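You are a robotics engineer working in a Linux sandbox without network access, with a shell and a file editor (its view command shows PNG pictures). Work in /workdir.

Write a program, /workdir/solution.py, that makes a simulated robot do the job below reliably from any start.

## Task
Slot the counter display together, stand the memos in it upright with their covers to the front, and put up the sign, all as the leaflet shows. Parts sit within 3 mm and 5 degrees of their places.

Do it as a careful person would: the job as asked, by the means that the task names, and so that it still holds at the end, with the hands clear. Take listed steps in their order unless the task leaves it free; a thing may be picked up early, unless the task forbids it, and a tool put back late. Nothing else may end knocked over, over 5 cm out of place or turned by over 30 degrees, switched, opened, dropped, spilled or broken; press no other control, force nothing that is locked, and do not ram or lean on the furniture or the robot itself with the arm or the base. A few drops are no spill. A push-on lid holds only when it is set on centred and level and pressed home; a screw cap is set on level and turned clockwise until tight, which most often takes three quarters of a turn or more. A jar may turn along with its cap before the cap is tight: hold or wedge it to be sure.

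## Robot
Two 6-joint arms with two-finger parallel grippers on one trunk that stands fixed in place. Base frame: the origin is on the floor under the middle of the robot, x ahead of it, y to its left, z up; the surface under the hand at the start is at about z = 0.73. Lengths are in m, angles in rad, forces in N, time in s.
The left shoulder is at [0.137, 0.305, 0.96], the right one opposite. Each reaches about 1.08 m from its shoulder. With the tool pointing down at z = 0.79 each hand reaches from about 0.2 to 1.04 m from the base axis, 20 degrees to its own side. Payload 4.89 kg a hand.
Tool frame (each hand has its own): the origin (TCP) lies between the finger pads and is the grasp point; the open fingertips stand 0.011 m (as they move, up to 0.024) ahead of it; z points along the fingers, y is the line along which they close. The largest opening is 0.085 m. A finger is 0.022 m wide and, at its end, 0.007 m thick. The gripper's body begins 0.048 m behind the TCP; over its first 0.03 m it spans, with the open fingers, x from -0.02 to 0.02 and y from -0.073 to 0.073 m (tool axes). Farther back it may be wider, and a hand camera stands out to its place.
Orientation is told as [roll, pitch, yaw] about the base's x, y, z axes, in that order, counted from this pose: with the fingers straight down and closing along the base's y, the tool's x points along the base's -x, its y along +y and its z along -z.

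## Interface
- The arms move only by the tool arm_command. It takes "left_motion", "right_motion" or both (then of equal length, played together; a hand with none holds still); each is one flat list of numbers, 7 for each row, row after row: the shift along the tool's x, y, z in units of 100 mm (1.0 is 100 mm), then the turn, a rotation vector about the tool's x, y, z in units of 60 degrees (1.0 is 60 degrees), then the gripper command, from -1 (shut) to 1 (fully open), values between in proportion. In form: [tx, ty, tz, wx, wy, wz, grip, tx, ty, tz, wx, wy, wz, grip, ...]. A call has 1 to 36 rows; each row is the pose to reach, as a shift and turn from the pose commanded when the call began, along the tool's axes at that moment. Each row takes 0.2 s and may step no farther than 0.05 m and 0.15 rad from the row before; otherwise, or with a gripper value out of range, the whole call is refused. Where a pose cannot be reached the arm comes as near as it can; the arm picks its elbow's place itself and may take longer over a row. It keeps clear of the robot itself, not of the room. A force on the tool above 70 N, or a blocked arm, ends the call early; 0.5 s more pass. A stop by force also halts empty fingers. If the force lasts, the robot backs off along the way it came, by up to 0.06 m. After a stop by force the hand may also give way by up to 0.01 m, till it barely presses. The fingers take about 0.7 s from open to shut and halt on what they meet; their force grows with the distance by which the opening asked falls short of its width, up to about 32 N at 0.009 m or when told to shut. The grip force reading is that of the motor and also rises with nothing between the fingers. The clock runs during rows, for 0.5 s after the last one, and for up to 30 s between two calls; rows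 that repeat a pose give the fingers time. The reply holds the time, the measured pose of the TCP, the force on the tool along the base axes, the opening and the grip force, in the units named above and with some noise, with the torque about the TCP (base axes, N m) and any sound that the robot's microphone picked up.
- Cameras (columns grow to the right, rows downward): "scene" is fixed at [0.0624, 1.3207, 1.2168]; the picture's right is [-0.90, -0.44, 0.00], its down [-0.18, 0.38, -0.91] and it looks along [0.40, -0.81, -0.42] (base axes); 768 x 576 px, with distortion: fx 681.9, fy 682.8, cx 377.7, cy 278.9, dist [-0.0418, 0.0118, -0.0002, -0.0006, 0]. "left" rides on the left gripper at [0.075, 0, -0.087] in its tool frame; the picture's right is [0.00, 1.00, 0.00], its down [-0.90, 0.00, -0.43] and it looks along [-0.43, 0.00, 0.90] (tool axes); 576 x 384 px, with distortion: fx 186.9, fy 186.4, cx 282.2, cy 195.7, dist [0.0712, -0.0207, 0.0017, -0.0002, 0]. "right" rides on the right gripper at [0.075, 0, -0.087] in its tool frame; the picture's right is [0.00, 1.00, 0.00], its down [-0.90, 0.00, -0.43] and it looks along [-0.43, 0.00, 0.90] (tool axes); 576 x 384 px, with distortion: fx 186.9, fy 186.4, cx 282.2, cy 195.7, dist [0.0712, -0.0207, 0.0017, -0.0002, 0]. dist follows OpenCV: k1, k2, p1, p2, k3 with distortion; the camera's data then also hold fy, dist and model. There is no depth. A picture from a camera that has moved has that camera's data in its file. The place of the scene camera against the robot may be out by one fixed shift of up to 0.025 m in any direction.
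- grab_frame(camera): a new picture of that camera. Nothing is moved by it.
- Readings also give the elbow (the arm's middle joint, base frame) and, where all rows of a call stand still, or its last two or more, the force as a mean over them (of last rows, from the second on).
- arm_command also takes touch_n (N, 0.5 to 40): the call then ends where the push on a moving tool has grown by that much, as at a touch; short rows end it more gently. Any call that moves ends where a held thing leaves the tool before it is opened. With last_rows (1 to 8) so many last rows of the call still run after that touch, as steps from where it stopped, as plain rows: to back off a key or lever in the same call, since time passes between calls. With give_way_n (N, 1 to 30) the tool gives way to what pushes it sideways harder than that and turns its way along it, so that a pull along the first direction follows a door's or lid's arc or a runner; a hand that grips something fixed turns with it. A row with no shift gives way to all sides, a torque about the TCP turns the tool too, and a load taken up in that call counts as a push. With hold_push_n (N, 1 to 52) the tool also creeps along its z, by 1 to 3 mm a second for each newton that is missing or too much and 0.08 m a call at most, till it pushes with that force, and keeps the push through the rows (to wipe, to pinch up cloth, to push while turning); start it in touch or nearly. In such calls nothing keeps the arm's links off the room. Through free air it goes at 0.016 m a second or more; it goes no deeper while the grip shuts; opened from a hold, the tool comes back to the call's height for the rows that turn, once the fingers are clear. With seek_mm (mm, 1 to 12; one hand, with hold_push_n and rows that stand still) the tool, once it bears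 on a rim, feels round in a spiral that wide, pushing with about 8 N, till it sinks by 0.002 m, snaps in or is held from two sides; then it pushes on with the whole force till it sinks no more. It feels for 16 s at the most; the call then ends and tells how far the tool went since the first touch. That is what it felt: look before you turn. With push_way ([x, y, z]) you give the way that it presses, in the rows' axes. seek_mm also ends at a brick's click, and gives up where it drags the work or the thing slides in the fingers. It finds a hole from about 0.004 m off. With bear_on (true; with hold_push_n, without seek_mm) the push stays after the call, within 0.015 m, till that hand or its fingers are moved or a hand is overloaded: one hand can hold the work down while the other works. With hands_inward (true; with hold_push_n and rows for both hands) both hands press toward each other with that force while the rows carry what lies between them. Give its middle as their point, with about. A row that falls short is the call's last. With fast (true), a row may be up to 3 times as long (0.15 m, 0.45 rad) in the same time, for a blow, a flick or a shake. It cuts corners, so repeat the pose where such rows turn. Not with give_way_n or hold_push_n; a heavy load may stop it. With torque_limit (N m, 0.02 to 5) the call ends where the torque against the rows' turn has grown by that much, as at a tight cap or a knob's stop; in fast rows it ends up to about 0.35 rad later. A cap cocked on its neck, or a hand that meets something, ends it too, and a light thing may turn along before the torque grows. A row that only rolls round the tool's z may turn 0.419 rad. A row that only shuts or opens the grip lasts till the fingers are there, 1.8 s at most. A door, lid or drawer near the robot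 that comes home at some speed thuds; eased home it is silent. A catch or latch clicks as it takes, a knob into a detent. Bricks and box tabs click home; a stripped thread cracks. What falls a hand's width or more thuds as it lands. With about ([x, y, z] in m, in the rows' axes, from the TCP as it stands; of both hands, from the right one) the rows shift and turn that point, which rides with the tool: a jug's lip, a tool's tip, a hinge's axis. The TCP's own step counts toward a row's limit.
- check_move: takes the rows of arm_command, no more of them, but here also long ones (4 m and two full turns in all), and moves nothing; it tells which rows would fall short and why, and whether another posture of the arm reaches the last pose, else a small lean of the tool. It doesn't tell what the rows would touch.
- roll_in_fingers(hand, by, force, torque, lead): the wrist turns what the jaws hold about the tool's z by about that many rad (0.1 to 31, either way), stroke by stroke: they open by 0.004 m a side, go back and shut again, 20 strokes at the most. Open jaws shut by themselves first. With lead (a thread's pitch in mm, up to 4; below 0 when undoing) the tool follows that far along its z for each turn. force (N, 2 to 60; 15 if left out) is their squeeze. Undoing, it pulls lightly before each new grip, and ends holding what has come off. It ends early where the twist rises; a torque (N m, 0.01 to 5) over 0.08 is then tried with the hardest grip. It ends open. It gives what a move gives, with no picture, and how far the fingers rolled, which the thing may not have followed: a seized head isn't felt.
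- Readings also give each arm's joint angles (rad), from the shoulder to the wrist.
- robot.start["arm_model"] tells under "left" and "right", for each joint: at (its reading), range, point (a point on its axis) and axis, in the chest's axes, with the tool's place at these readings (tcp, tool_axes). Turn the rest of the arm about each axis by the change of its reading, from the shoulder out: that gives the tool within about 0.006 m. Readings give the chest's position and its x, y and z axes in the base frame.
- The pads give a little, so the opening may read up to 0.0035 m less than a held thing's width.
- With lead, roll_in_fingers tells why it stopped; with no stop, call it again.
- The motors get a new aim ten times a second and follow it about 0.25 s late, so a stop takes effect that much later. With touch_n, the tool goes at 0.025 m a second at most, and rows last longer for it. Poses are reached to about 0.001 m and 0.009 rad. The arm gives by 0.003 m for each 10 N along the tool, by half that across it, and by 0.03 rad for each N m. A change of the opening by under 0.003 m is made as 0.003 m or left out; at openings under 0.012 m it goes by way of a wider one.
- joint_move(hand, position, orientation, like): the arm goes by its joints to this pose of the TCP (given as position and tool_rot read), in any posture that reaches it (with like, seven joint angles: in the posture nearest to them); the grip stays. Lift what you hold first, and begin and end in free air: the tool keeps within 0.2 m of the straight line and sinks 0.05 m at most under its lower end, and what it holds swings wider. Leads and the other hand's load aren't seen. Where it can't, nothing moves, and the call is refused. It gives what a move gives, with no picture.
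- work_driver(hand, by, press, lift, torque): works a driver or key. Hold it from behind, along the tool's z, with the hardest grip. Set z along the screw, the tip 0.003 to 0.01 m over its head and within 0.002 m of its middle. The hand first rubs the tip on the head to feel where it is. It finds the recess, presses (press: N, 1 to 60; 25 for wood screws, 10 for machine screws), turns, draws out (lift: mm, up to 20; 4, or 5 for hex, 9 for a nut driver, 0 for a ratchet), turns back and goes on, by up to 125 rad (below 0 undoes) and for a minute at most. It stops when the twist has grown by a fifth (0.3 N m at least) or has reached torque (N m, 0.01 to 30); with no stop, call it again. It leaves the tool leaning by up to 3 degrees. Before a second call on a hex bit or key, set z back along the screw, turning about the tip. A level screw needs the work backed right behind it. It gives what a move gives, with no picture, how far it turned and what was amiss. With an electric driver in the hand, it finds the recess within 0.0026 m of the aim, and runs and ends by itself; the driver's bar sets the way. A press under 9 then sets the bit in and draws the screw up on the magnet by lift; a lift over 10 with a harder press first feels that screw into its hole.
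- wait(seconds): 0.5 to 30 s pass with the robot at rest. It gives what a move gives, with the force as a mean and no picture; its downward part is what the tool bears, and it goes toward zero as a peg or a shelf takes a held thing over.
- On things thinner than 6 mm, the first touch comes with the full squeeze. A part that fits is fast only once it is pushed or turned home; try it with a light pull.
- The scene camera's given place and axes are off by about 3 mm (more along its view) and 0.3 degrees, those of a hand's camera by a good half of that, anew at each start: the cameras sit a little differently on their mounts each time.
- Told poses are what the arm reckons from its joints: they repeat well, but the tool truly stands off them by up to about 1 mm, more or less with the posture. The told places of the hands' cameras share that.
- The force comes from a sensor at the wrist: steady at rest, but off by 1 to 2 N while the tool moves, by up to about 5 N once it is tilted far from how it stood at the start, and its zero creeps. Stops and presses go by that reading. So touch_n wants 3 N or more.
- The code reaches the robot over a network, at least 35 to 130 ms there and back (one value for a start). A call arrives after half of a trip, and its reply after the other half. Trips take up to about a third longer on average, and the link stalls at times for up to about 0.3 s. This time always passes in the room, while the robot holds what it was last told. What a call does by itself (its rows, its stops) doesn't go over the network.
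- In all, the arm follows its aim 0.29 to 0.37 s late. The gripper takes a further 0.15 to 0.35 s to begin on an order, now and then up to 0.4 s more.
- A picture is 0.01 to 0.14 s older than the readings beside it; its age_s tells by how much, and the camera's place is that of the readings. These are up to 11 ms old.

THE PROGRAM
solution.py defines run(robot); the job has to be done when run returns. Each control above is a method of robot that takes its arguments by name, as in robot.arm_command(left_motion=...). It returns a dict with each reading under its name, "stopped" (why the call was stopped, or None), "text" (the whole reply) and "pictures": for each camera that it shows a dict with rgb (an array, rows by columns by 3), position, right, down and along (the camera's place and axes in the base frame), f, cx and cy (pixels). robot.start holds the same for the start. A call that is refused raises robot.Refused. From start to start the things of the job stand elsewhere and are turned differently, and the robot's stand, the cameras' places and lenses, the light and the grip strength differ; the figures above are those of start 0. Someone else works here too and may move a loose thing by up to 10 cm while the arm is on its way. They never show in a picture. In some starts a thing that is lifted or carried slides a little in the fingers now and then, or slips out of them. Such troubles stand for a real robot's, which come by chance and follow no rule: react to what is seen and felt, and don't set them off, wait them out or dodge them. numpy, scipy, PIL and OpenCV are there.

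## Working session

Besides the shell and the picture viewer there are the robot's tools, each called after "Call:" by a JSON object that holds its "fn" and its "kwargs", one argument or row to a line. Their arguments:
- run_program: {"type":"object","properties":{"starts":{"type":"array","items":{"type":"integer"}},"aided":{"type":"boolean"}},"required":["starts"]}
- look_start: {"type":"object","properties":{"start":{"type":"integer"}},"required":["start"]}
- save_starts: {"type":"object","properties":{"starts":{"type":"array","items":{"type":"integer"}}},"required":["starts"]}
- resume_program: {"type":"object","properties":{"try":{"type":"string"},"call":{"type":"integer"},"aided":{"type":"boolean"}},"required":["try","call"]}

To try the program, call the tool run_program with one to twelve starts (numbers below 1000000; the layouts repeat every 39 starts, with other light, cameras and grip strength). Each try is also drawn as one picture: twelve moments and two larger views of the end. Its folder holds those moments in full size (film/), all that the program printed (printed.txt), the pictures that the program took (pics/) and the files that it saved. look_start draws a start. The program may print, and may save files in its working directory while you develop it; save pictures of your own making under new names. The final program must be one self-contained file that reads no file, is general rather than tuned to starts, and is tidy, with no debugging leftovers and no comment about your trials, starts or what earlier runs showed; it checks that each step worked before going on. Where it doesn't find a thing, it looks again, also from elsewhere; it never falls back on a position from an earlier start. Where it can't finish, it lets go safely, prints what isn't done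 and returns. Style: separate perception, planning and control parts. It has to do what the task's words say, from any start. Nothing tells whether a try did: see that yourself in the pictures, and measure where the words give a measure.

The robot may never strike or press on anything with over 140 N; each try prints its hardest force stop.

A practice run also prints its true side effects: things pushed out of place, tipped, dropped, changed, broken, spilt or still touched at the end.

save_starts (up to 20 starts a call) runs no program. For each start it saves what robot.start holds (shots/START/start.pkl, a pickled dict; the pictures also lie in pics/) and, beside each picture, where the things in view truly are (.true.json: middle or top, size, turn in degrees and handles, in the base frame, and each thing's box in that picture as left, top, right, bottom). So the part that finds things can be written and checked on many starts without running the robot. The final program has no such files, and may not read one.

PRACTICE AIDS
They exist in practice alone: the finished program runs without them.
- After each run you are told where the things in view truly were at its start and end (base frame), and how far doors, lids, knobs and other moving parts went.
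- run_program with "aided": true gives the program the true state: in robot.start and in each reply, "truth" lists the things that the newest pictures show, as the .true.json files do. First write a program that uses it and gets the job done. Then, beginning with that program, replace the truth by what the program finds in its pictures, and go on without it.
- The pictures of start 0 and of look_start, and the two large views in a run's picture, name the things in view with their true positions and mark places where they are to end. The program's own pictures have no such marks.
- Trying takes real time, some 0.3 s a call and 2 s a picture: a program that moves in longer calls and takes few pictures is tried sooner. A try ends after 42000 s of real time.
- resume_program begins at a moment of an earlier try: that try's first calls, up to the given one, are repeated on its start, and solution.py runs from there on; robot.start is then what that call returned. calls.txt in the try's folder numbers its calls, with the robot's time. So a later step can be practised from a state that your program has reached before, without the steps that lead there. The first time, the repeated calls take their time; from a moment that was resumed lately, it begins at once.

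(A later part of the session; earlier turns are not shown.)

```bash
cd /workdir && cat src/h_job.py
```

```text
class Lookout:
    """Moves the arms about the room, and keeps the scene up to date with their cameras."""

    SCANS = ((("right", 0.42, -0.28, 0, 5), ("right", 0.62, -0.14, 0, 15), ("right", 0.42, 0.06, 0, 5),
              ("left", 0.36, 0.58, 0, 5), ("left", 0.54, 0.60, 0, 0), ("left", 0.64, 0.20, 0, 20), ("left", 0.45, 0.28, 0, 0)),
             (("left", 0.56, 0.42, 0, 10), ("left", 0.42, 0.72, 0, 0), ("left", 0.70, 0.26, 0, 10), ("left", 0.32, 0.40, 0, 15),
              ("right", 0.56, 0.04, 0, 10), ("right", 0.70, 0.0, -45, 15), ("right", 0.62, -0.32, 0, 0)))
    HIGH = 1.16

    def __init__(self, robot):
        self.rig, self.scene = Rig(robot), Scene()
        self.planner = Planner(self.scene, self.rig.hands)

    def take_route(self, hand, route, duty):
        if route is None:
            raise Trouble("there is no free way for the arm")
        hand.duty = WORKING
        if self.rig.swing(hand, route):
            raise Trouble("the arm was stopped on its way")
        hand.duty = duty

    def move(self, hand, goal):
        self.take_route(hand, self.planner.route(hand, goal), WORKING)

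    def park(self, hand):
        """Take a hand to its rest; the other one goes first if it bars the way."""
        if hand.duty is not RESTING:
            route, other = self.planner.route(hand, self.planner.rest(hand)), self.rig.other(hand)
            if route is None:
                self.take_route(other, self.planner.route(other, self.planner.rest(other)), RESTING)
                route = self.planner.route(hand, self.planner.rest(hand))
            self.take_route(hand, route, RESTING)

    def travel(self, hand, goal):
        """Take a hand to a pose, with the other one out of the way unless it holds something."""
        if not self.rig.other(hand).load:
            self.park(self.rig.other(hand))
        self.move(hand, goal)

    def post_watcher(self, worker, part, poses, tools):
        """Have the other hand's camera watch a part from the side, if it can."""
        helper = self.rig.other(worker)
        if helper.duty is not WATCHING:
            helper.asked = WIDEST
            route = self.planner.watch_route(worker, part, poses, tools)
            note('watcher', route and mm(inv(poses[-1]) @ helper.arm.tool(route[-1]) @ pose(CAMERA_PLACE))[:3])
            if route:
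                self.take_route(helper, route, WATCHING)

    def pictures(self, worker):
        """Views of the work from the hand that does it, from the one that watches and from the scene camera."""
        watchers = [hand for hand in self.rig.hands if hand.duty is WATCHING]
        return [self.rig.look(worker, firm=True)] + [self.rig.look(camera) for camera in watchers + [None]]

    def look_from(self, points, toward, distance=0.3):
        found = self.planner.overview(points, toward, distance)
        if found is None:
            return []
        self.travel(*found)
        return [self.rig.look(found[0])]

    def look_round(self, root):
        """Close views of a stand from its front and from its back."""
        points = Boxes.join(b.boxes for b in self.scene.group(root)).corners()
        return [view for toward in ((0.15, -0.6, 1), (-0.15, 0.6, 1))
                for view in self.look_from(points, root.pose[:3, :3] @ toward)]

    def get_up(self):
        """Calibrate the hands' cameras, and raise the arms from where they start."""
        rig = self.rig
        for hand in rig.hands:
            align_hand_camera(View(rig.robot.start["pictures"][hand.side], hand.mount, Boxes()), hand.pose)
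            rig.go(hand, shifted(hand.aim, (self.HIGH - hand.aim[2, 3]) * UP))
        for hand in rig.hands[::-1]:
            rig.swing(hand, [hand.arm.joints(self.planner.rest(hand))])

    def scan(self, attempt):
        """Find the stands from high above, from other spots at each attempt. Returns the views."""
        hands, views = {hand.side: hand for hand in self.rig.hands}, []
        aside = 0.03 * min(attempt, 1) * np.array([np.cos(2.4 * attempt), np.sin(2.4 * attempt), 0])
        self.scene.forget()
        for scan in self.SCANS:
            for side, x, y, yaw, tilt in scan:
                self.travel(hands[side], pointing(aside + (x, y, self.HIGH), yaw * DEG, tilt * DEG))
                views.append(self.rig.look(hands[side]))
            if self.scene.discover(views, max(0.52, 0.6 - 0.03 * attempt)):
                return views
        raise Trouble("not found: " + ", ".join(s.name for s in Scene.STANDS if s not in self.scene.stands))

    def survey(self, attempt):
        """Find everything, take a close look at the parts, and calibrate the scene camera."""
        scene, far, close = self.scene, self.scan(attempt), []
        scene.fit_all(far)
        for shape in (SHORT_RACK, LONG_RACK, UPRIGHT_RACK, BASE, RAIL_RACK):
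            root = scene.stands[shape]
            views = self.look_round(root)
            if not scene.track(views, root, spread(15, 6, 0, 0, 0, 2)):
                self.relocate(root)
                far, views = [], self.look_round(root)
            close += views
        scene.read_memos(close)
        scene.read_name_rail(close)
        scene.fit_all(far + close)
        note('mounts', *[mm(h.mount.local) for h in self.rig.hands], *scene.fitter.match(close, scene.bodies))
        note('found', *[x for b in scene.stands.values() for x in (b.shape.name[:2], mm(b.local)[[0, 1, 5]].round(), scene.fitter.match(close, [b]).share)])
        for hand in self.rig.hands:
            self.park(hand)
        scene.align_camera(self.rig.look())
        self.rig.calibrated = True

    def relocate(self, root):
        """Find a stand that may have been moved, looking from one place after another. Returns whether it has."""
        before = root.pose
        views = [self.rig.look()] if self.rig.calibrated else []
        for k, toward in enumerate(((-0.3, 0.4, 1), (-0.3, -0.4, 1), (0.1, 0, 1), (-0.8, 0, 1))):
            views += self.look_from(root.boxes.corners(), toward, 0.42)
            if k and self.scene.find_again(views, root):
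                self.scene.track(views, root)
                return norm(carry(root.pose @ inv(before), root.boxes.corners()) - root.boxes.corners(), axis=1).max() > 0.006
        raise Trouble(f"the {root.shape.name} is not to be found")

    def confirm(self, views, root):
        """Bring a stand up to date. If the views do not show it, find it and have the step planned anew."""
        if not self.scene.track(views, root):
            if self.relocate(root):
                raise Trouble(f"the {root.shape.name} has been moved")
            self.scene.good_share[root.shape] *= 0.8
            raise Trouble(f"the {root.shape.name} was hard to see")

    def watch(self, views):
        """If the views do not show all stands where they were, find them and have the step planned anew."""
        for root, share in self.scene.out_of_place(views):
            least, self.scene.least_share[root.shape] = self.scene.least_share[root.shape], 0.8 * share
            if self.relocate(root):
                self.scene.least_share[root.shape] = least
                raise Trouble(f"the {root.shape.name} has been moved")
            raise Trouble(f"the {root.shape.name} was hard to see")


class Job(Lookout):
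    """Works through the leaflet's steps: look, plan, move, check."""

    TRIES = 10
    PRESSES = (14, 14, 14, 18, 18, 22, 26, 30)
    HELD_PLAY = spread(1, 0.15, 1, 0.2, 0.7, 0.2)
    IN_PLANE = np.array([1, 0, 1, 0, 1, 0])
    NUDGES = ((0, 0), (0, 0), (0, 1), (0, -1), (1, 0), (-1, 0), (0, 0), (0, 2), (0, -2))

    def __init__(self, robot):
        super().__init__(robot)
        self.steps = leaflet_steps()
        self.fallen = {}

    def holder(self):
        return next((hand for hand in self.rig.hands if hand.load), None)

    def close_on(self, pick, goal):
        """Bring the open fingers from near by over a part, and shut them on it."""
        rig, hand, part = self.rig, pick.hand, pick.part
        if rig.go(hand, goal, 0.01, touch_n=5):
            raise Trouble("the fingers met something")
        rig.settle(hand, goal, lambda tool: norm(twist(inv(goal) @ tool) / spread(3, 0.6, 3, 0.6, 1, 0.6)))
        rig.grip(hand, 0)
        note('gripped', hand.opening * 1000, hand.force, mm(inv(goal) @ hand.pose))
        if hand.opening < THINNEST:
            raise Trouble("the fingers shut on nothing")
        held = inv(pick.grasp) @ untwist(twist(pick.grasp @ inv(hand.pose) @ part.pose) * self.IN_PLANE)
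        part.hand_to(hand.frame, self.HELD_PLAY)
        part.local = part.seat = held
        hand.load = part

    def approach(self, pick):
        """Bring a hand over the part that it is to take, and look. Returns the last view."""
        hand, part = pick.hand, pick.part
        root = part.lineage()[-1]
        hand.asked = HANDLING[part.shape].approach * MM
        self.travel(hand, self.planner.highest(hand, part.pose @ pick.grasp, 0.09))
        views = self.pictures(hand)
        self.confirm(views[:1], root)
        self.watch(views)
        if self.rig.go(hand, shifted(part.pose @ pick.grasp, Planner.LIFT * UP), 0.02, touch_n=5):
            raise Trouble("the hand met something")
        view = self.rig.look(hand, firm=True)
        self.confirm([view], root)
        return view

    def take(self, pick, step, attempt):
        """Take a part out of its rack, or out of the display where it sits badly."""
        rig, scene, hand, part = self.rig, self.scene, pick.hand, pick.part
        found = part.local
        before = self.approach(pick)
        stand, seat, play = part.parent, part.seat, part.play
        others = [b for b in scene.group(stand) if b is not part]
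        shown = scene.fitter.match([before], others)
        lean = twist(inv(seat) @ part.local)
        note('lean', lean / ([MM] * 3 + [DEG] * 3))
        goal = stand.pose @ seat @ untwist(lean * self.IN_PLANE) @ pick.grasp
        step.origin = stand, seat, play
        self.close_on(pick, goal)
        if part.shape is SIGN:
            # Leaning outward, the post wedges in its hole and lifts the light rack.
            rig.go(hand, part.pose @ pose((0, 0, 0.01), (0, (-1.5 - attempt % 2) * DEG - lean[4], 0))
                   @ pose((0, 0, -0.01)) @ inv(part.local))
        rig.go(hand, shifted(hand.aim, (step.entry + 0.006 if stand.shape is BASE else Planner.LIFT) * UP), 0.008)
        still = scene.fitter.match([rig.look(hand, firm=True)], others)
        note('lifted', hand.force, *shown, *still)
        if still.share < 0.4 * shown.share and stand.shape is not BASE:
            rig.go(hand, goal, 0.005, touch_n=6)
            self.let_go(hand, stand, seat, play)
            raise Trouble(f"the {stand.shape.name} came along")

    def let_go(self, hand, stand, seat, play):
        """Leave the held part in a seat of a stand, and draw the hand up."""
        part, hand.load = hand.load, None
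        part.parent, part.local, part.seat, part.play = stand, seat, seat, play
        self.rig.grip(hand, HANDLING[part.shape].release * MM)
        self.rig.go(hand, self.planner.highest(hand, hand.aim, 0.04), 0.012)

    def find_load(self, views, hand):
        """Find how the part now sits in the fingers. Returns how far it has slid or turned there."""
        part, span = hand.load, spread(10, 0, 14, 0, 8, 0)
        before, pivot = part.boxes.corners(), pose(inv(part.local)[:3, 3])
        if self.scene.locate(views, part, span, pivot) < 0.45:
            turns = [pivot @ pose(turn=turn * DEG * Y) @ inv(pivot) for turn in (-45, -30, -15, 15, 30, 45)]
            self.scene.locate(views, part, span, pivot, part.local @ turns)
        part.seat = part.local
        return norm(part.boxes.corners() - before, axis=1).max()

    def hand_over(self, giver, step):
        """Pass the part to the other hand, which can bring it to its seat."""
        meeting = self.planner.meeting(giver.pick(), step)
        if meeting is None:
            raise Trouble("neither hand can bring the part to its seat")
        rig, (held_out, pick), part = self.rig, meeting, giver.load
        note('handover', mm(held_out), mm(pick.grasp))
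        self.travel(giver, held_out)
        pick.hand.asked = HANDLING[part.shape].approach * MM
        self.travel(pick.hand, backed(part.pose @ pick.grasp, 0.05)[0])
        part.play = spread(1, 1, 1, 0.3, 0.7, 0.3)
        self.find_load(self.pictures(pick.hand), giver)
        rig.go(pick.hand, backed(part.pose @ pick.grasp, 0.035)[0])
        self.close_on(pick, part.pose @ pick.grasp)
        giver.load = None
        rig.grip(giver, HANDLING[part.shape].approach * MM)
        rig.go(giver, backed(giver.aim, 0.05)[0], 0.015)

    def sight(self, hand, clear):
        """Measure the held part against the display. Returns how far it has moved in the fingers.

        Only while it is clear of the display is a stand searched for that is not where it was.
        """
        scene, base, views = self.scene, self.scene.stands[BASE], self.pictures(hand)
        if clear:
            self.confirm(views, base)
            self.watch(views)
        else:
            scene.track(views, base)
        moved = self.find_load(views, hand)
        doubts = scene.fit(views, scene.group(base) + [hand.load])
        note('held', moved * 1000, mm(inv(hand.load.seat) @ hand.load.local), doubts[hand.load] / ([MM] * 3 + [DEG] * 3))
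        return moved

    def setting(self, hand, step):
        setting = self.planner.setting(hand.pick(), step)
        if setting is None:
            raise Trouble("the part cannot be brought to its seat as it is held")
        return setting

    def bring(self, hand, step):
        """Bring the part to just over its seat, with the other hand watching."""
        part, base = hand.load, self.scene.stands[BASE]
        seat = base.pose @ self.setting(hand, step).seat
        top = max(b.boxes.corners()[:, 2].max() for b in self.scene.group(base))
        self.travel(hand, self.planner.highest(hand, seat @ inv(part.local), top + 0.025 - seat[2, 3]))
        poses = np.array([part.pose, *raised(seat, step.entry, 0)])
        self.post_watcher(hand, part, poses, poses @ inv(part.local))
        self.sight(hand, clear=True)
        over = base.pose @ self.setting(hand, step).seat @ step.way_in(step.entry + 0.006)
        if self.rig.go(hand, over @ inv(part.local), 0.01, touch_n=4):
            raise Trouble("the part met something over its seat")

    def height(self, step):
        """How high the step's part stands over its seat."""
        return (inv(self.scene.stands[BASE].pose @ step.home) @ step.part.pose)[2, 3]

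    def aim(self, hand, step, nudge):
        """Set the held part exactly over the mouth of its seat, or a nudge beside it."""
        part, slack = hand.load, np.array(FITS[step.shape].slack) * MM
        points = part.shape.boxes.corners() * (1, 0, 0.5)
        aimed = self.scene.stands[BASE].pose @ step.home @ pose((*(1.5 * slack * nudge), 0)) @ step.way_in(step.entry + 0.004)
        self.rig.settle(hand, aimed @ inv(part.local),
                        lambda tool: (abs(carry(inv(aimed) @ tool @ part.local, points) - points)[:, :2] / slack).max())
        note('aimed', nudge, mm(inv(aimed) @ part.pose))

    def slide(self, hand, step, goal):
        """Move the held part along its way in to a height, and look. Returns whether it went as it should."""
        fit, start, seat = FITS[step.shape], self.height(step), self.scene.stands[BASE].pose @ step.home
        planned = seat @ step.way_in(start)
        error = twist(inv(planned) @ hand.load.pose) * fit.steer * (start < step.entry - 0.01)
        way = np.linspace(start, goal, int(abs(start - goal) / 0.0015) + 2)[1:]
        shares = ramp(abs(way - start), 0, min(0.004, abs(goal - start)))
        met = self.rig.follow(hand, [seat @ step.way_in(h) @ untwist(-share * error) @ inv(planned) @ hand.aim
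                                     for h, share in zip(way, shares)], touch_n=fit.push)
        moved = self.sight(hand, clear=False)
        note('slid', bool(met), goal * 1000, mm(inv(self.scene.stands[BASE].pose @ step.home) @ hand.load.pose), hand.force, moved * 1000)
        return moved < 0.003 and self.height(step) < start - 0.0015

    def insert(self, hand, step, early):
        """Lower the part into its seat from halt to halt. Returns whether it got far enough to be let go."""
        fit = FITS[step.shape]
        goals = [halt * MM for halt in fit.halts if halt * MM > early + 0.004] + [early or -0.004]

        def descend():
            for goal in goals:
                while self.height(step) > max(goal + 0.003, 0.0012):
                    if not self.slide(hand, step, goal):
                        return

        descend()
        for _ in range(fit.lifts):
            if fit.engaged * MM < self.height(step) < step.entry - 0.01:
                self.slide(hand, step, self.height(step) + 0.014)
                descend()
        return self.height(step) < fit.engaged * MM

    def withdraw(self, hand):
        """Lift a hand straight up until it, and what it holds, is clear of everything."""
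        heights = np.arange(0, 0.13, 0.004)
        gaps = hand.tool().gaps_at(raised(hand.aim, *heights), self.scene.obstacles([hand.load]), 0.01)
        height = heights[gaps < 0.003].max(initial=0) + 0.008
        self.rig.go(hand, self.planner.highest(hand, hand.aim, height), 0.005)

    def misfit(self, step):
        """How far each corner of the step's part is from its place, in the seat's axes."""
        corners = step.shape.boxes.corners()
        return carry(inv(step.home) @ step.part.local, corners) - corners

    def press(self, step, force):
        """Push the part down with the shut fingertips, at its higher end if it has one. Returns the hand that did it."""
        part, rig = step.part, self.rig
        slope = (inv(step.home) @ part.local)[2, 0]
        x = 0.019 if part.shape is UPRIGHT else 0.09 * np.clip(slope / 0.012, -1, 1) * (part.shape is not SIGN)
        depth = np.clip(self.height(step) + slope * x, 0, 0.014)
        found = self.planner.pressing(part, x, depth)
        if found is None:
            raise Trouble("there is no room to press the part home")
        hand, tool = found
        hand.asked = 0
        (self.move if hand.duty is WORKING else self.travel)(hand, shifted(tool, 0.02 * UP))
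        rig.settle(hand, shifted(tool, 0.008 * UP), lambda now: norm((now - tool)[:2, 3]) / 0.001)
        met = rig.lower(hand, 0.01 + depth + force * 0.0003, force)
        note('pressed', hand.side, force, (inv(part.pose) @ tool)[:3, 3] * 1000, met, (hand.pose - tool)[2, 3] * 1000, hand.force)
        rig.go(hand, self.planner.highest(hand, tool, 0.02), 0.015)
        return hand

    def inspect(self, views, step):
        """Find the step's part in the display, in or over its seat. Returns whether it is to be seen there."""
        part = step.part
        share = self.scene.locate(views, part, FITS[part.shape].search, pose(part.shape.boxes.corners().mean(0)), [step.home])
        part.seat = part.local
        note('sits', part.shape.name, share, self.misfit(step).mean(0) * 1000, self.misfit(step)[:, 2].max() * 1000, mm(inv(step.home) @ part.local)[3:])
        return share > 0.35

    def sits_well(self, step, height=0.002):
        error, middle = inv(step.home) @ step.part.local, step.shape.boxes.corners()[:, 2].max() / 2 * UP
        return (self.misfit(step)[:, 2].max() < height and norm(carry(error, middle) - middle) < 0.003
                and norm(twist(error)[3:]) < 4 * DEG)

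    def set_in(self, hand, step, attempt):
        """Put the held part in its seat."""
        base = self.scene.stands[BASE]
        self.bring(hand, step)
        for nudge in self.NUDGES[3 * (attempt % 3):][:3]:
            self.sight(hand, clear=True)
            step.home, early = self.setting(hand, step)
            self.aim(hand, step, nudge)
            if self.insert(hand, step, early):
                self.let_go(hand, base, inv(base.pose) @ step.part.pose, FITS[step.shape].play)
                return
            self.withdraw(hand)
        raise Trouble("the part does not go in")

    def finish(self, hand, step):
        """Look at the part in the display, and press it down for as long as it stands too high."""
        part, fit, before = step.part, FITS[step.shape], np.inf
        for force in (*self.PRESSES, None):
            self.post_watcher(hand, part, part.pose[None], hand.pose[None])
            views = self.pictures(hand)
            self.scene.track(views, part.parent)
            if not self.inspect(views, step):
                raise Trouble("the part is not to be seen in its place")
            unmoved, before = self.height(step) > before - 0.0005, self.height(step)
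            if self.sits_well(step, 0.0009 if fit.snug and not unmoved else 0.002):
                part.seat = step.home
                return
            if not (force and before < (fit.engaged + 1) * MM):
                break
            hand = self.press(step, force)
        step.stuck = not any(later.done for later in self.steps[self.steps.index(step):])
        raise Trouble("the part does not sit in its place")

    def shift_base(self):
        """Slide the base a little where that brings its seats within easy reach."""
        base, rig = self.scene.stands[BASE], self.rig
        move = self.planner.base_move([step for step in self.steps if not step.done])
        if move is None:
            return
        (pick, goal), hand = move, move[0].hand
        note('shift', hand.side, mm(pick.grasp), mm(inv(base.pose) @ goal))
        self.approach(pick)
        self.close_on(pick, base.pose @ pick.grasp)
        try:
            rig.go(hand, shifted(hand.aim, 0.005 * UP))
            rig.go(hand, shifted(goal @ inv(base.local), 0.005 * UP), 0.008)
            rig.go(hand, goal @ inv(base.local), 0.002)
        finally:
            self.let_go(hand, None, standing(*base.pose[:2, 3], TABLE_Z, heading(base.pose)), None)
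        self.confirm(self.pictures(hand), base)

    def find_fallen(self, step):
        """Find a part that has slipped out of the fingers."""
        part, (stand, seat, play) = step.part, step.origin
        views = self.look_round(stand) + [self.rig.look()]
        self.scene.track(views, stand)
        part.parent, part.local, part.seat, part.play = stand, seat, seat, play
        if self.scene.locate(views, part, spread(10, 0, 14, 0, 8, 0)) < 0.45:
            below = self.fallen[part][:3, 3] * (1, 1, 0) + TABLE_Z * UP + 0.15 * np.r_[np.eye(3)[:2], -np.eye(3)[:2]]
            for toward in ((-0.3, 0.4, 1), (-0.3, -0.4, 1), (0.3, 0, 1)): self.look_from(below, toward, 0.38)
            raise SystemError('dropped')
        self.scene.bodies.append(part)
        del self.fallen[part]

    def carry_out(self, step, attempt):
        """Go on with a step from wherever it stands."""
        if step.part in self.fallen:
            self.find_fallen(step)
        placed = step.part and step.part.parent is self.scene.stands[BASE] and not step.stuck
        if self.holder() is None and not placed:
            kind = step.shape, step.colour
            parts = [step.part] if step.part else [b for b in self.scene.unused() if (b.shape, b.colour) == kind]
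            pick = self.planner.fetch(step, parts)
            if pick is None:
                raise Trouble("no hand can bring the part to its seat")
            note('==', step.name, pick.hand.side, mm(pick.grasp))
            step.part = pick.part
            self.take(pick, step, attempt)
            step.stuck = False
        if self.holder() and self.planner.setting(self.holder().pick(), step) is None:
            self.hand_over(self.holder(), step)
        hand = self.holder() or next((hand for hand in self.rig.hands if hand.duty is WORKING), self.rig.hands[0])
        if hand.load:
            self.set_in(hand, step, attempt)
        self.finish(hand, step)
        step.done = True

    def recover(self):
        """Take note of a part that has been lost, and get the hands free of whatever they have run into."""
        for hand in self.rig.hands:
            if hand.load and hand.opening < THINNEST:
                note('DROP', hand.load.shape.name, mm(hand.load.pose)); self.rig.look(); self.rig.look(hand)
                self.fallen[hand.load] = hand.load.pose
                self.scene.bodies.remove(hand.load)
                hand.load = None
        for hand in self.rig.hands:
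            if hand.duty is WORKING:
                if not hand.load:
                    self.rig.grip(hand, max(hand.asked, 0.016))
                self.withdraw(hand)

    def insist(self, name, action):
        """Try something until it works. Returns whether it did."""
        for attempt in range(self.TRIES):
            try:
                note('STATE', _keep(self))
                if attempt:
                    self.recover()
                action(attempt)
                return True
            except Trouble as trouble:
                print(f"{name}: {trouble}")
                note('TROUBLE', name, trouble)
        return False

    def assemble(self):
        """Work through the steps that are still open, in their order. Returns whether all were done."""
        return all(step.done or self.insist(step.name, lambda attempt: self.carry_out(step, attempt))
                   for step in self.steps)

    def review(self):
        """Look the display over, and open the steps again whose parts are no longer to be seen in it."""
        base = self.scene.stands[BASE]
        views = self.look_round(base) + [self.rig.look()]
        self.confirm(views, base)
        for step in self.steps:
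            share, count = self.scene.fitter.match(views, [step.part])
            note('review', step.name, share, count)
            step.done = count < 30 or share > 0.3

    def clear_away(self):
        for hand in self.rig.hands:
            self.park(hand)

    def do(self):
        self.get_up()
        if self.insist("survey", self.survey):
            self.insist("base", lambda attempt: self.shift_base())
            if self.assemble() and self.insist("last look", lambda attempt: self.review()):
                self.assemble()
        self.insist("clearing away", lambda attempt: self.clear_away())
        left = [step.name for step in self.steps if not step.done]
        print("Not done: " + ", ".join(left) if left else "The display is complete.")


def run(robot):
    Job(robot).do()
```

```bash
cd /workdir && cat src/f_planning.py
```

```text
# ======================================================================================
# Planning
# ======================================================================================

# How a kind of part is handled, in millimetres: the spots (x, top, thickness) where it may be held,
# how far the fingers reach down over it, their opening on the way in and on the way out, how far over
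# its seat it may be let go, and the turns about the vertical with which it looks the same.
Handling = namedtuple("Handling", "spots overlaps approach release early turns")
RAIL_SPOTS = [(x, 40, 4) for x in (0, 11, -11, 22, -22, 66, -66, 77, -77, 88, -88, 99, -99, 110, -110)]
HANDLING = {
    BASE: Handling([(x, 72, 37) for x in (0, 15, -15)], (22,), 60, 60, 0, (0,)),
    UPRIGHT: Handling([(x, 106, 4) for x in (10, 19, 27)], (28, 20), 20, 16, 0, (0,)),
    NAME_RAIL: Handling(RAIL_SPOTS, (16, 12), 20, 14, 12, (0,)),
    RAIL: Handling(RAIL_SPOTS, (16, 12), 20, 14, 12, (0, np.pi)),
    MEMO: Handling([(x, 127, 8) for x in (0, 14, -12, 28, -22)], (22,), 24, 20, 0, (0,)),
    SIGN: Handling([(0, 122, 8), (22, 120, 2), (40, 120, 2)], (20, 14), 24, 20, 10, (0,)),
}

# How a kind of part goes into its seat. Heights are in millimetres over the seat.
#   slack: how exactly it is aimed, along and through its face    push: the force that ends its way down
#   halts: the heights at which it is looked at again             steer: the errors that are put right from there on
#   lifts: how often it is eased up a little when it sticks       engaged: the height under which it may be let go
#   snug: whether it tends to stay high                           play, search: its play in the seat, and how far
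#                                                                               round there it is looked for
Fit = namedtuple("Fit", "slack push halts steer lifts engaged snug play search")
UNSTEERED, ALONG_FACE = np.zeros(6), np.array([1, 0, 0, 0, 1, 0])
RAIL_FIT = Fit((0.5, 0.6), 9, (28, 14), UNSTEERED, 0, 37, True,
               spread(0.4, 0.4, 0.5, 1, 0.15, 0.1), spread(0, 0, 20, 0, 4, 0))
FITS = {
    UPRIGHT: Fit((0.7, 0.4), 13, (45, 22, 11), ALONG_FACE, 3, 4.5, True,
                 spread(0.4, 0.3, 0.5, 0.5, 0.3, 0.3), spread(6, 0, 12, 0, 7, 0)),
    NAME_RAIL: RAIL_FIT,
    RAIL: RAIL_FIT,
    MEMO: Fit((0.6, 0.9), 4, (28,), ALONG_FACE, 0, 2.5, False,
              spread(1, 2, 0.5, 2, 0.3, 1), spread(0, 4, 12, 5, 5, 0)),
    SIGN: Fit((0.5, 0.5), 7, (14,), UNSTEERED, 0, 14, False,
              spread(0.4, 0.4, 0.7, 1, 1, 3), spread(0, 0, 14, 3, 3, 0)),
}

Pick = namedtuple("Pick", "hand part grasp")
Setting = namedtuple("Setting", "seat early")


def pointing(place, yaw=0.0, tilt=0.0):
    """A tool pose with the fingers down, then tilted forward, then turned about the vertical."""
    return standing(*place, yaw) @ pose(turn=(0, -tilt, 0)) @ pose(turn=FINGERS_DOWN)


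def raised(T, *heights):
    """A pose, or each of several, at these heights over where it is."""
    return np.array([shifted(T, height * UP) for height in heights])


def backed(T, *distances):
    """A tool pose, or each of several, drawn back along its fingers by these distances."""
    return np.array([T @ pose((0, 0, -distance)) for distance in distances])


@lru_cache(maxsize=None)
def grasps(shape):
    """Ways to hold a part by its faces from above: their costs, and the tool's poses in the part's frame."""
    how, costs, poses = HANDLING[shape], [], []
    for (x, z, thickness), overlap, tilt, flip in itertools.product(how.spots, how.overlaps, range(-52, 53, 4), (0, np.pi)):
        costs.append(abs(tilt) / 10 + abs(x - how.spots[0][0]) / 30 + (how.overlaps[0] - overlap) / 4)
        top = pointing((x * MM, TOP_STEP_Y * MM * (shape is BASE), z * MM), flip, tilt * DEG)
        poses.append(top @ pose((0, 0, (overlap - finger_tip(thickness * MM)) * MM)))
    return np.array(costs), np.array(poses)


class Step:
    """One step of the leaflet: a kind of part and its seat in the base's frame.

    Entry is the height over its seat at which the part first meets the display as it then stands.
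    """

    def __init__(self, name, shape, colour, seat, entry, display):
        self.name, self.shape, self.colour = name, shape, colour
        self.seat, self.entry, self.display = seat, entry, display
        self.part, self.origin, self.home = None, None, seat
        self.stuck = self.done = False

    def way_in(self, height):
        """The part's pose at a height over its seat, in the seat's frame.

        An upright leans forward and slides down the back of its slot, so as to clear the low ledge in front.
        """
        if self.shape is not UPRIGHT:
            return pose(height * UP)
        heel = 36.5 * MM * X
        back = np.interp(height / MM, (0, 5, 40, 58), (0, 1, 1, -1)) * MM
        lean = np.interp(height / MM, (0.5, 6), (0, -1.5)) * DEG
        return pose(heel + back * X + height * UP, lean * Y) @ pose(-heel)

    def release_heights(self, tools, obstacles, margin):
        """How far over these tool poses the part must be let go for the fingers to have room; else infinite."""
        how = HANDLING[self.shape]
        fingers = gripper_boxes(how.release * MM)
        clear, early = np.ones(len(tools), bool), np.full(len(tools), np.inf)
        for height in np.r_[np.linspace(self.entry + 0.012, 0.02, 4), np.arange(16, -1, -2) * MM]:
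            clear[clear] = fingers.gaps_at(shifted(tools[clear], height * UP), obstacles, 2 * margin) > margin
            early[clear] = height
        return np.where(early <= how.early * MM, early, np.inf)

    @cached_property
    def grasps(self):
        """Those grasps, with their costs, that leave the hand room at the seat."""
        costs, holds = grasps(self.shape)
        costs = costs + self.release_heights(self.seat @ holds, self.display, 0.0012) / 0.006
        return costs[costs < np.inf], holds[costs < np.inf]


def leaflet_steps():
    """The leaflet's steps in their order."""
    rows = [(f"upright {k + 1}", UPRIGHT, None, (x, 0, 4), 90, 68) for k, x in enumerate(SLOTS_X)]
    rows += [(f"rail {k}" if k else "name rail", RAIL if k else NAME_RAIL, None, (0, y, z), 0, 36)
             for k, (y, z) in enumerate(RAILS_YZ)]
    rows += [(f"{colour} memo of row {k + 1}", MEMO, colour, (x, y, z), 0, min(70, 112 - z))
             for k, (y, z) in enumerate(POCKETS_YZ) for x, colour in zip(POCKETS_X, COLUMNS)]
    rows += [("sign", SIGN, None, SIGN_XYZ, 0, 26)]
    steps, display = [], BASE.boxes
    for name, shape, colour, place, yaw, entry in rows:
        steps.append(Step(name, shape, colour, standing(*np.array(place) * MM, yaw * DEG), entry * MM, display))
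        display = Boxes.join([display, shape.boxes.at(steps[-1].seat)])
    return steps


class Paths:
    """Reach, clearance and routes for the arms."""

    RESTS = {"left": (0.34, 0.58, 1.16), "right": (0.36, -0.56, 1.16)}
    ROOM = Boxes.drawn((0, 1600, -1200, 1400, 600, 1000 * TABLE_Z), (-300, 170, -500, 500, 0, 900))

    def __init__(self, scene, hands):
        self.scene, self.hands = scene, hands

    def other(self, hand):
        return self.hands[hand is self.hands[0]]

    def rest(self, hand):
        return pointing(self.RESTS[hand.side])

    def obstacles(self, hand, without=(), beside=None):
        """What a hand must avoid while the other one is at a given pose, or else at rest."""
        other = self.other(hand)
        beside = self.rest(other) if beside is None else beside
        return Boxes.join([self.scene.obstacles(without), other.boxes(0.008, 0.008, beside)])

    @staticmethod
    def strain(hand, poses):
        """How awkward a way through poses (the first axis) is for an arm; infinite if it is out of reach."""
        q, limits = hand.arm.joints(poses), hand.arm.limits
        spare, elbow = np.minimum(q - limits[:, 0], limits[:, 1] - q).min((0, -1)), q[..., 2].min(0)
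        lean = abs(hand.arm.lean(q)).max(0)
        possible = (spare > 0.06) & (elbow > 0.14) & (lean < 1.2) & (np.ptp(q[..., 5], axis=0) < 1)
        cost = 6 * ramp(elbow, 0.7, -0.3) + 8 * ramp(elbow, 0.28, 0.14) + 3 * ramp(spare, 0.3, 0.06) + ramp(lean, 0.8, 1.2)
        return np.where(possible, cost, np.inf)

    def is_clear(self, hand, poses, tool, obstacles, margin):
        return (tool.at(poses).gap(Boxes.join([obstacles, self.ROOM]), 2 * margin) > margin
                and hand.arm.links(hand.arm.joints(poses)).gap(obstacles, 0.02) > 0.008)

    def highest(self, hand, T, height):
        """The pose raised by as much of the height as the arm can reach."""
        while height > 0 and self.strain(hand, raised(T, height)) > 8:
            height -= 0.004
        return shifted(T, max(height, 0) * UP)

    def ladder(self, hand, T, tool, obstacles):
        """Postures that rise from a pose through free room, drawing in where the arm is too short or roofed over."""
        rungs = [T]
        while rungs[-1][2, 3] < 1.25 and len(rungs) < 60:
            inward = unit((hand.arm.foot - rungs[-1][:3, 3]) * (1, 1, 0))
            steps = (shifted(rungs[-1], 0.012 * UP + pull * inward) for pull in np.arange(0, 0.04, 0.003))
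            rung = next((T for T in steps if self.strain(hand, T[None]) < 11), None)
            if rung is None or not self.is_clear(hand, rung, tool, obstacles, 0.0003):
                rung = shifted(rungs[-1], 0.012 * inward)
                if self.strain(hand, rung[None]) > 11 or not self.is_clear(hand, rung, tool, obstacles, 0.015):
                    break
            rungs.append(rung)
        return list(hand.arm.joints(np.array(rungs)))

    def route(self, hand, goal):
        """Joint postures that lead a hand, with its load, to a pose through free room; or None."""
        tool, obstacles = hand.tool(), self.obstacles(hand, [hand.load], self.other(hand).pose)
        up, down = self.ladder(hand, hand.aim, tool, obstacles), self.ladder(hand, goal, tool, obstacles)
        overhead = Boxes.join([obstacles, self.ROOM.at(pose((0, 0, self.scene.skyline() - TABLE_Z - 0.015)))])
        middle = hand.arm.tool((up[0] + down[0]) / 2)[:3, 3] - hand.arm.foot
        inside = hand.arm.foot + 0.5 * unit(middle * (1, 1, 0)) + (1.2 - hand.arm.foot[2]) * UP
        detour = hand.arm.joints(pointing(inside))

        def is_free(postures, boxes, margin):
            ways = [np.linspace(a, b, int(abs(b - a) @ (1.0, 0.9, 0.5, 0.3, 0.3, 0.15) / 0.015) + 2)
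                    for a, b in zip(postures, postures[1:])]
            poses = hand.arm.tool(np.concatenate(ways))
            return (tool.at(poses).gap(Boxes.join([boxes, self.ROOM]), 2 * margin) > margin
                    and self.is_clear(hand, poses, tool, obstacles, 0.001))

        for boxes, margin in ((overhead, 0.03), (obstacles, 0.03), (obstacles, 0.012), (obstacles, 0.004)):
            free = [[k for k, q in enumerate(rungs) if is_free([q, q], boxes, margin)] for rungs in (up, down)]
            pairs = sorted(itertools.product(*(sorted(set(ks[::4] + ks[-1:])) for ks in free)), key=sum)
            for by_detour, (i, j) in itertools.product((False, True), pairs):
                between = [np.r_[detour[:5], q[5]] for q in (up[i], down[j])] if by_detour else []
                if is_free([up[i], *between, down[j]], boxes, margin):
                    return up[1:i + 1] + between + down[j::-1]
        return None

    def viewpoints(self, hand, points, distances, worth, obstacles):
        """Costs and tool poses, best first, from which a hand's camera frames the points.

        Worth tells, from 0 to 1, how good a place for the camera is.
        """
        middle = (points.min(0) + points.max(0)) / 2
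        cameras = np.concatenate([pose(middle) @ OUTLOOKS @ pose((0, 0, -distance)) for distance in distances])
        tools, eyes = cameras @ pose(-CAMERA_PLACE), cameras[:, 0, :3, 3]
        x, y, z = np.moveaxis((points - eyes[:, None])[:, None] @ cameras[..., :3, :3], -1, 0)
        framed = ((abs(y) < 1.1 * z) & (-0.55 * z < x) & (x < 0.33 * z)).mean(-1)
        costs = self.strain(hand, tools[None]) + 10 * (1 - framed) + 0.2 * abs(hand.arm.joints(tools) - hand.joints)[..., 5]
        known = self.scene.footprint([*self.RESTS.values(), *(each.arm.foot for each in self.hands)])
        for k, wrist in enumerate((cameras[:, 0] @ (0, 0, -0.15, 1))[:, :2].tolist()):
            usable = (costs[k] < 14).any() and cv2.pointPolygonTest(known, wrist, True) > -0.06
            costs[k] += -4 * np.log(worth(eyes[k]) + 0.01) if usable else np.inf
        costs, tools = np.nan_to_num(costs, nan=np.inf).ravel(), tools.reshape(-1, 4, 4)
        for k in np.argsort(costs)[:min(400, (costs < 22).sum())]:
            if self.is_clear(hand, tools[k], hand.tool(), obstacles, 0.03):
                yield costs[k], tools[k]

    def overview(self, points, toward, distance):
        """A hand and a tool pose whose camera sees the points from about the given direction; or None."""
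        middle, options = (points.min(0) + points.max(0)) / 2, []
        for hand in [hand for hand in self.hands if hand.load] or self.hands:
            found = self.viewpoints(hand, points, (distance,), lambda eye: (0.5 + unit(eye - middle) @ unit(toward) / 2) ** 6,
                                    self.obstacles(hand, [hand.load]))
            options += [(cost + (hand.duty is RESTING), hand, T) for cost, T in itertools.islice(found, 1)]
        return min(options, key=lambda option: option[0])[1:] if options else None

    def watch_route(self, worker, part, poses, tools):
        """A route for the other hand to a good view of a part's face, while part and worker go through poses."""
        helper, things = self.other(worker), self.scene.obstacles([part])
        outline = part.shape.edges[::len(part.shape.edges) // 30, 0]
        stages = [(carry(T, outline), Boxes.join([things, worker.boxes(0.001, 0.005, tool)])) for T, tool in zip(poses, tools)]

        def worth(eye):
            sight = eye - stages[-1][0].mean(0)
            seen = np.mean([~hiding.hide(eye, points + 0.003 * unit(sight)) for points, hiding in stages])
            return seen * abs(unit(sight) @ poses[0][:3, 1]) * 0.2 / norm(sight)

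        found = self.viewpoints(helper, np.concatenate([points for points, _ in stages]), (0.2, 0.26, 0.34), worth,
                                Boxes.join([self.scene.obstacles(), worker.boxes(0.025, 0.03, tools)]))
        routes = (self.route(helper, T) for _, T in itertools.islice(found, 6))
        return next((route for route in routes if route), None)


class Planner(Paths):
    """Chooses where the base stands, and which hand holds which part in what way."""

    HANDOVER = 9.0
    HOPELESS = 40.0
    LIFT = 0.036

    def seat_strain(self, hand, step, base_poses, holds):
        return self.strain(hand, raised(base_poses @ step.seat @ holds, 0, step.entry + 0.008))

    def can_take(self, pick):
        way_in = raised(pick.part.pose @ pick.grasp, 0, 0.5 * self.LIFT, self.LIFT)
        fingers = gripper_boxes(HANDLING[pick.part.shape].approach * MM)
        return self.is_clear(pick.hand, way_in, fingers, self.obstacles(pick.hand, [pick.part]), 0.0015)

    def setting(self, pick, step, margin=0.0003):
        """How a part that is held like this goes to the step's seat; None if it cannot."""
        base, options = self.scene.stands[BASE].pose, []
        for turn in HANDLING[step.shape].turns:
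            seat = step.seat @ standing(0, 0, 0, turn)
            home, obstacles = base @ seat @ pick.grasp, self.obstacles(pick.hand, [pick.part])
            early = step.release_heights(home[None], obstacles, margin)[0]
            way = raised(home, min(early, step.entry), step.entry + 0.008)
            cost = self.strain(pick.hand, way) + early / 0.006
            if cost < np.inf and self.is_clear(pick.hand, way, gripper_boxes(0.008), obstacles, margin):
                options.append((cost, Setting(seat, early)))
        return min(options, key=lambda option: option[0])[1] if options else None

    def fetch(self, step, parts):
        """The best way to take one of these parts so that it gets to the step's seat; or None."""
        base, options = self.scene.stands[BASE].pose, []
        for part, hand in itertools.product(parts, self.hands):
            habit = 1.5 * (hand.duty is not WORKING) - abs(part.seat[1, 3]) / 0.05
            costs, holds = step.grasps
            costs = costs + self.seat_strain(hand, step, base, holds)
            ways = [(costs, standing(0, 0, 0, turn) @ holds, True) for turn in HANDLING[step.shape].turns]
            costs, holds = grasps(step.shape)
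            for costs, holds, direct in ways + [(costs + self.HANDOVER, holds, False)]:
                costs = costs + habit + self.strain(hand, raised(part.pose @ holds, 0, self.LIFT))
                options += [(costs[k], Pick(hand, part, holds[k]), direct) for k in np.nonzero(costs < np.inf)[0]]
        meetings = 0
        for _, pick, direct in sorted(options, key=lambda option: option[0]):
            if (direct or meetings < 12) and self.can_take(pick):
                meetings += not direct
                if self.setting(pick, step, 0.0012) if direct else self.meeting(pick, step):
                    return pick
        return None

    def pressing(self, part, x, depth):
        """A hand and a tool pose with the shut fingertips across a part's top, near a spot along it, to go so deep."""
        tips, options = gripper_boxes(0), []
        ways = list(itertools.product(HANDLING[part.shape].spots, range(-48, 49, 8), (-30, 0, 30, 150, 180, 210)))
        tools = np.array([part.pose @ pointing((spot * MM, 0, top * MM), yaw * DEG, tilt * DEG)
                          @ pose((-11 * MM * np.sign(tilt), 0, -finger_tip(0) * MM)) for (spot, top, _), tilt, yaw in ways])
        costs = np.array([abs(spot - x / MM) / 20 + abs(tilt) / 12 + 2 * (yaw % 180 == 0) for (spot, _, _), tilt, yaw in ways])
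        for hand in self.hands:
            effort = costs + self.strain(hand, raised(tools, -depth, 0.02)) + 3 * (hand.duty is not WORKING)
            effort += 0.3 * abs(hand.arm.joints(tools) - hand.joints)[:, 5]
            options += [(effort[k], hand, tools[k]) for k in np.nonzero(effort < np.inf)[0]]
        for _, hand, tool in sorted(options, key=lambda option: option[0]):
            beside = self.other(hand).pose if hand.duty is WORKING else None
            if self.is_clear(hand, raised(tool, -depth, 0, 0.02), tips, self.obstacles(hand, [part], beside), 0.0015):
                return hand, tool
        return None

    def meeting(self, pick, step):
        """Where a hand holds out its part, and how the other one takes it for the step's seat; or None."""
        giver, taker, shape = pick.hand, self.other(pick.hand), pick.part.shape
        fingers = gripper_boxes(HANDLING[shape].approach * MM)
        costs, holds = step.grasps
        costs = np.tile(costs + self.seat_strain(taker, step, self.scene.stands[BASE].pose, holds), len(HANDLING[shape].turns))
        holds = np.concatenate([standing(0, 0, 0, turn) @ holds for turn in HANDLING[shape].turns])
        gaps = fingers.gaps_at(backed(holds, 0, 0.025, 0.05), fingers.at(backed(pick.grasp, 0, 0.025, 0.05)))
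        costs = np.where(gaps.reshape(3, -1).min(0) > 0.024, costs, np.inf)
        places = itertools.product((0.55, 0.65, 0.75), np.arange(-0.2, 0.31, 0.1), (1.0, 1.06))
        middle = pose(-shape.boxes.corners().mean(0))
        poses = np.array([pose(place, turn) @ middle for place in places for turn in HELD_OUT])
        effort = self.strain(giver, backed(poses @ pick.grasp, 0, 0.05)) + 2 * (1 - poses[:, 2, 2])
        things = self.scene.obstacles([pick.part])
        for k in np.argsort(costs)[:min(8, (costs < np.inf).sum())]:
            taking = Pick(taker, pick.part, holds[k])
            if not self.setting(taking, step, 0.0012):
                continue
            total = effort + self.strain(taker, backed(poses @ holds[k], 0, 0.05))
            total += norm(poses[:, :2, 3] - self.scene.stands[BASE].pose[:2, 3], axis=1) / 0.2
            for T in poses[np.argsort(total)[:min(60, (total < np.inf).sum())]]:
                giving = backed(T @ pick.grasp, 0, 0.05)
                beside = Boxes.join([things, giver.arm.links(giver.arm.joints(giving)).grown(0.03)])
                if (self.is_clear(giver, giving, Boxes.join([fingers, shape.boxes.at(inv(pick.grasp))]), things, 0.04)
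                        and self.is_clear(taker, backed(T @ holds[k], 0, 0.05), fingers, beside, 0.01)):
                    return giving[0], taking
        return None

    def effort(self, steps, base_poses):
        """How hard the steps would be with the base at each of these poses."""
        parts, squares = self.scene.unused(), 0
        for step in steps:
            part = next((p for p in parts if (p.shape, p.colour) == (step.shape, step.colour)), None)
            parts = [p for p in parts if p is not part]
            least = np.full(len(base_poses), self.HOPELESS if part else 0.0)
            for hand in self.hands if part else ():
                costs, holds = step.grasps
                takes = [self.strain(hand, raised(part.pose @ standing(0, 0, 0, turn) @ holds, 0, self.LIFT))
                         for turn in HANDLING[step.shape].turns]
                costs = costs + np.minimum(np.min(takes, 0), self.HANDOVER)
                some = np.argsort(costs)[np.unique(np.geomspace(1, len(costs), 150).astype(int)) - 1]
                seating = self.seat_strain(hand, step, base_poses[:, None], holds[some])
                least = np.minimum(least, (costs[some] + seating).min(1))
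            squares = squares + least ** 2
        return np.sqrt(squares)

    def base_move(self, steps):
        """A grasp of the base and a pose near by where the steps are easier to reach; None if it stands well."""
        base, random = self.scene.stands[BASE], np.random.default_rng(0)
        group = self.scene.group(base)
        bulk = Boxes.join(b.boxes for b in group).at(inv(base.pose))
        others, table = self.scene.obstacles(group), self.scene.footprint()
        room = bulk.at(base.pose).gap(others) - 0.001

        def along(moves, share):
            return np.array([base.pose @ standing(x, y, 0, yaw) for x, y, yaw in share * moves]).reshape(-1, 4, 4)

        def rated(moves):
            for share, margin in ((1, 0.016), (0.5, 0.008), (0.25, 0.008), (0.75, 0.008)):
                moves = moves[bulk.gaps_at(along(moves, share), others, 0.02) > min(margin, room)]
            corners = [BASE.boxes.at(T).corners()[:8, :2].tolist() for T in along(moves, 1)]
            moves = moves[[all(cv2.pointPolygonTest(table, p, True) > -0.002 for p in ps) for ps in corners]][:150]
            size = np.maximum(norm(moves[:, :2], axis=1) / 0.045, abs(moves[:, 2]) / (25 * DEG))
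            return list(zip(self.effort(steps, along(moves, 1)) + 2.5 + size + 4 * (size > 1), map(tuple, moves)))

        as_it_is = self.effort(steps, base.pose[None])[0]
        if as_it_is < 9:
            return None
        scale, best = np.array([0.06, 0.06, 25 * DEG]), [(as_it_is, (0, 0, 0))]
        for shrink in (1, 0.5, 0.25, 0.12):
            seeds = np.array([move for _, move in best[:6]])
            best = sorted(best + rated(random.choice(seeds, 1500) + shrink * scale * random.normal(size=(1500, 3))))
        costs, holds = grasps(BASE)
        note('base move', as_it_is, best[0][0], np.array(best[0][1]) / [MM, MM, DEG])
        for effort, move in best[:40]:
            if effort >= as_it_is:
                break
            way = np.concatenate([along(np.array([move]), share) for share in (0, 0.33, 0.67, 1)])
            tools = np.concatenate([way, raised(way[[0, -1]], self.LIFT)[0]])[:, None] @ holds
            options = [(cost, hand, k) for hand in self.hands
                       for k, cost in enumerate(costs + self.strain(hand, tools)) if cost < 12]
            for _, hand, k in sorted(options, key=lambda option: option[0]):
                pick, fingers = Pick(hand, base, holds[k]), gripper_boxes(HANDLING[BASE].approach * MM)
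                if self.can_take(pick) and self.is_clear(hand, tools[:, k], fingers, self.obstacles(hand, group), 0.004):
                    return pick, way[-1]
        return None


HELD_OUT = [Rotation.from_euler("xyz", angles, degrees=True).as_matrix()
            for angles in itertools.product((0, -45, 45), (0, -25, 25, -50, 50), range(0, 360, 20))]


OUTLOOKS = np.array([[pointing((0, 0, 0), yaw * DEG, tilt * DEG) @ pose(turn=roll * DEG * Z) for roll in range(0, 360, 30)]
                     for tilt, every in ((0, 360), (15, 30), (30, 20), (45, 15), (60, 15), (72, 15))
                     for yaw in range(0, 360, every)])
```

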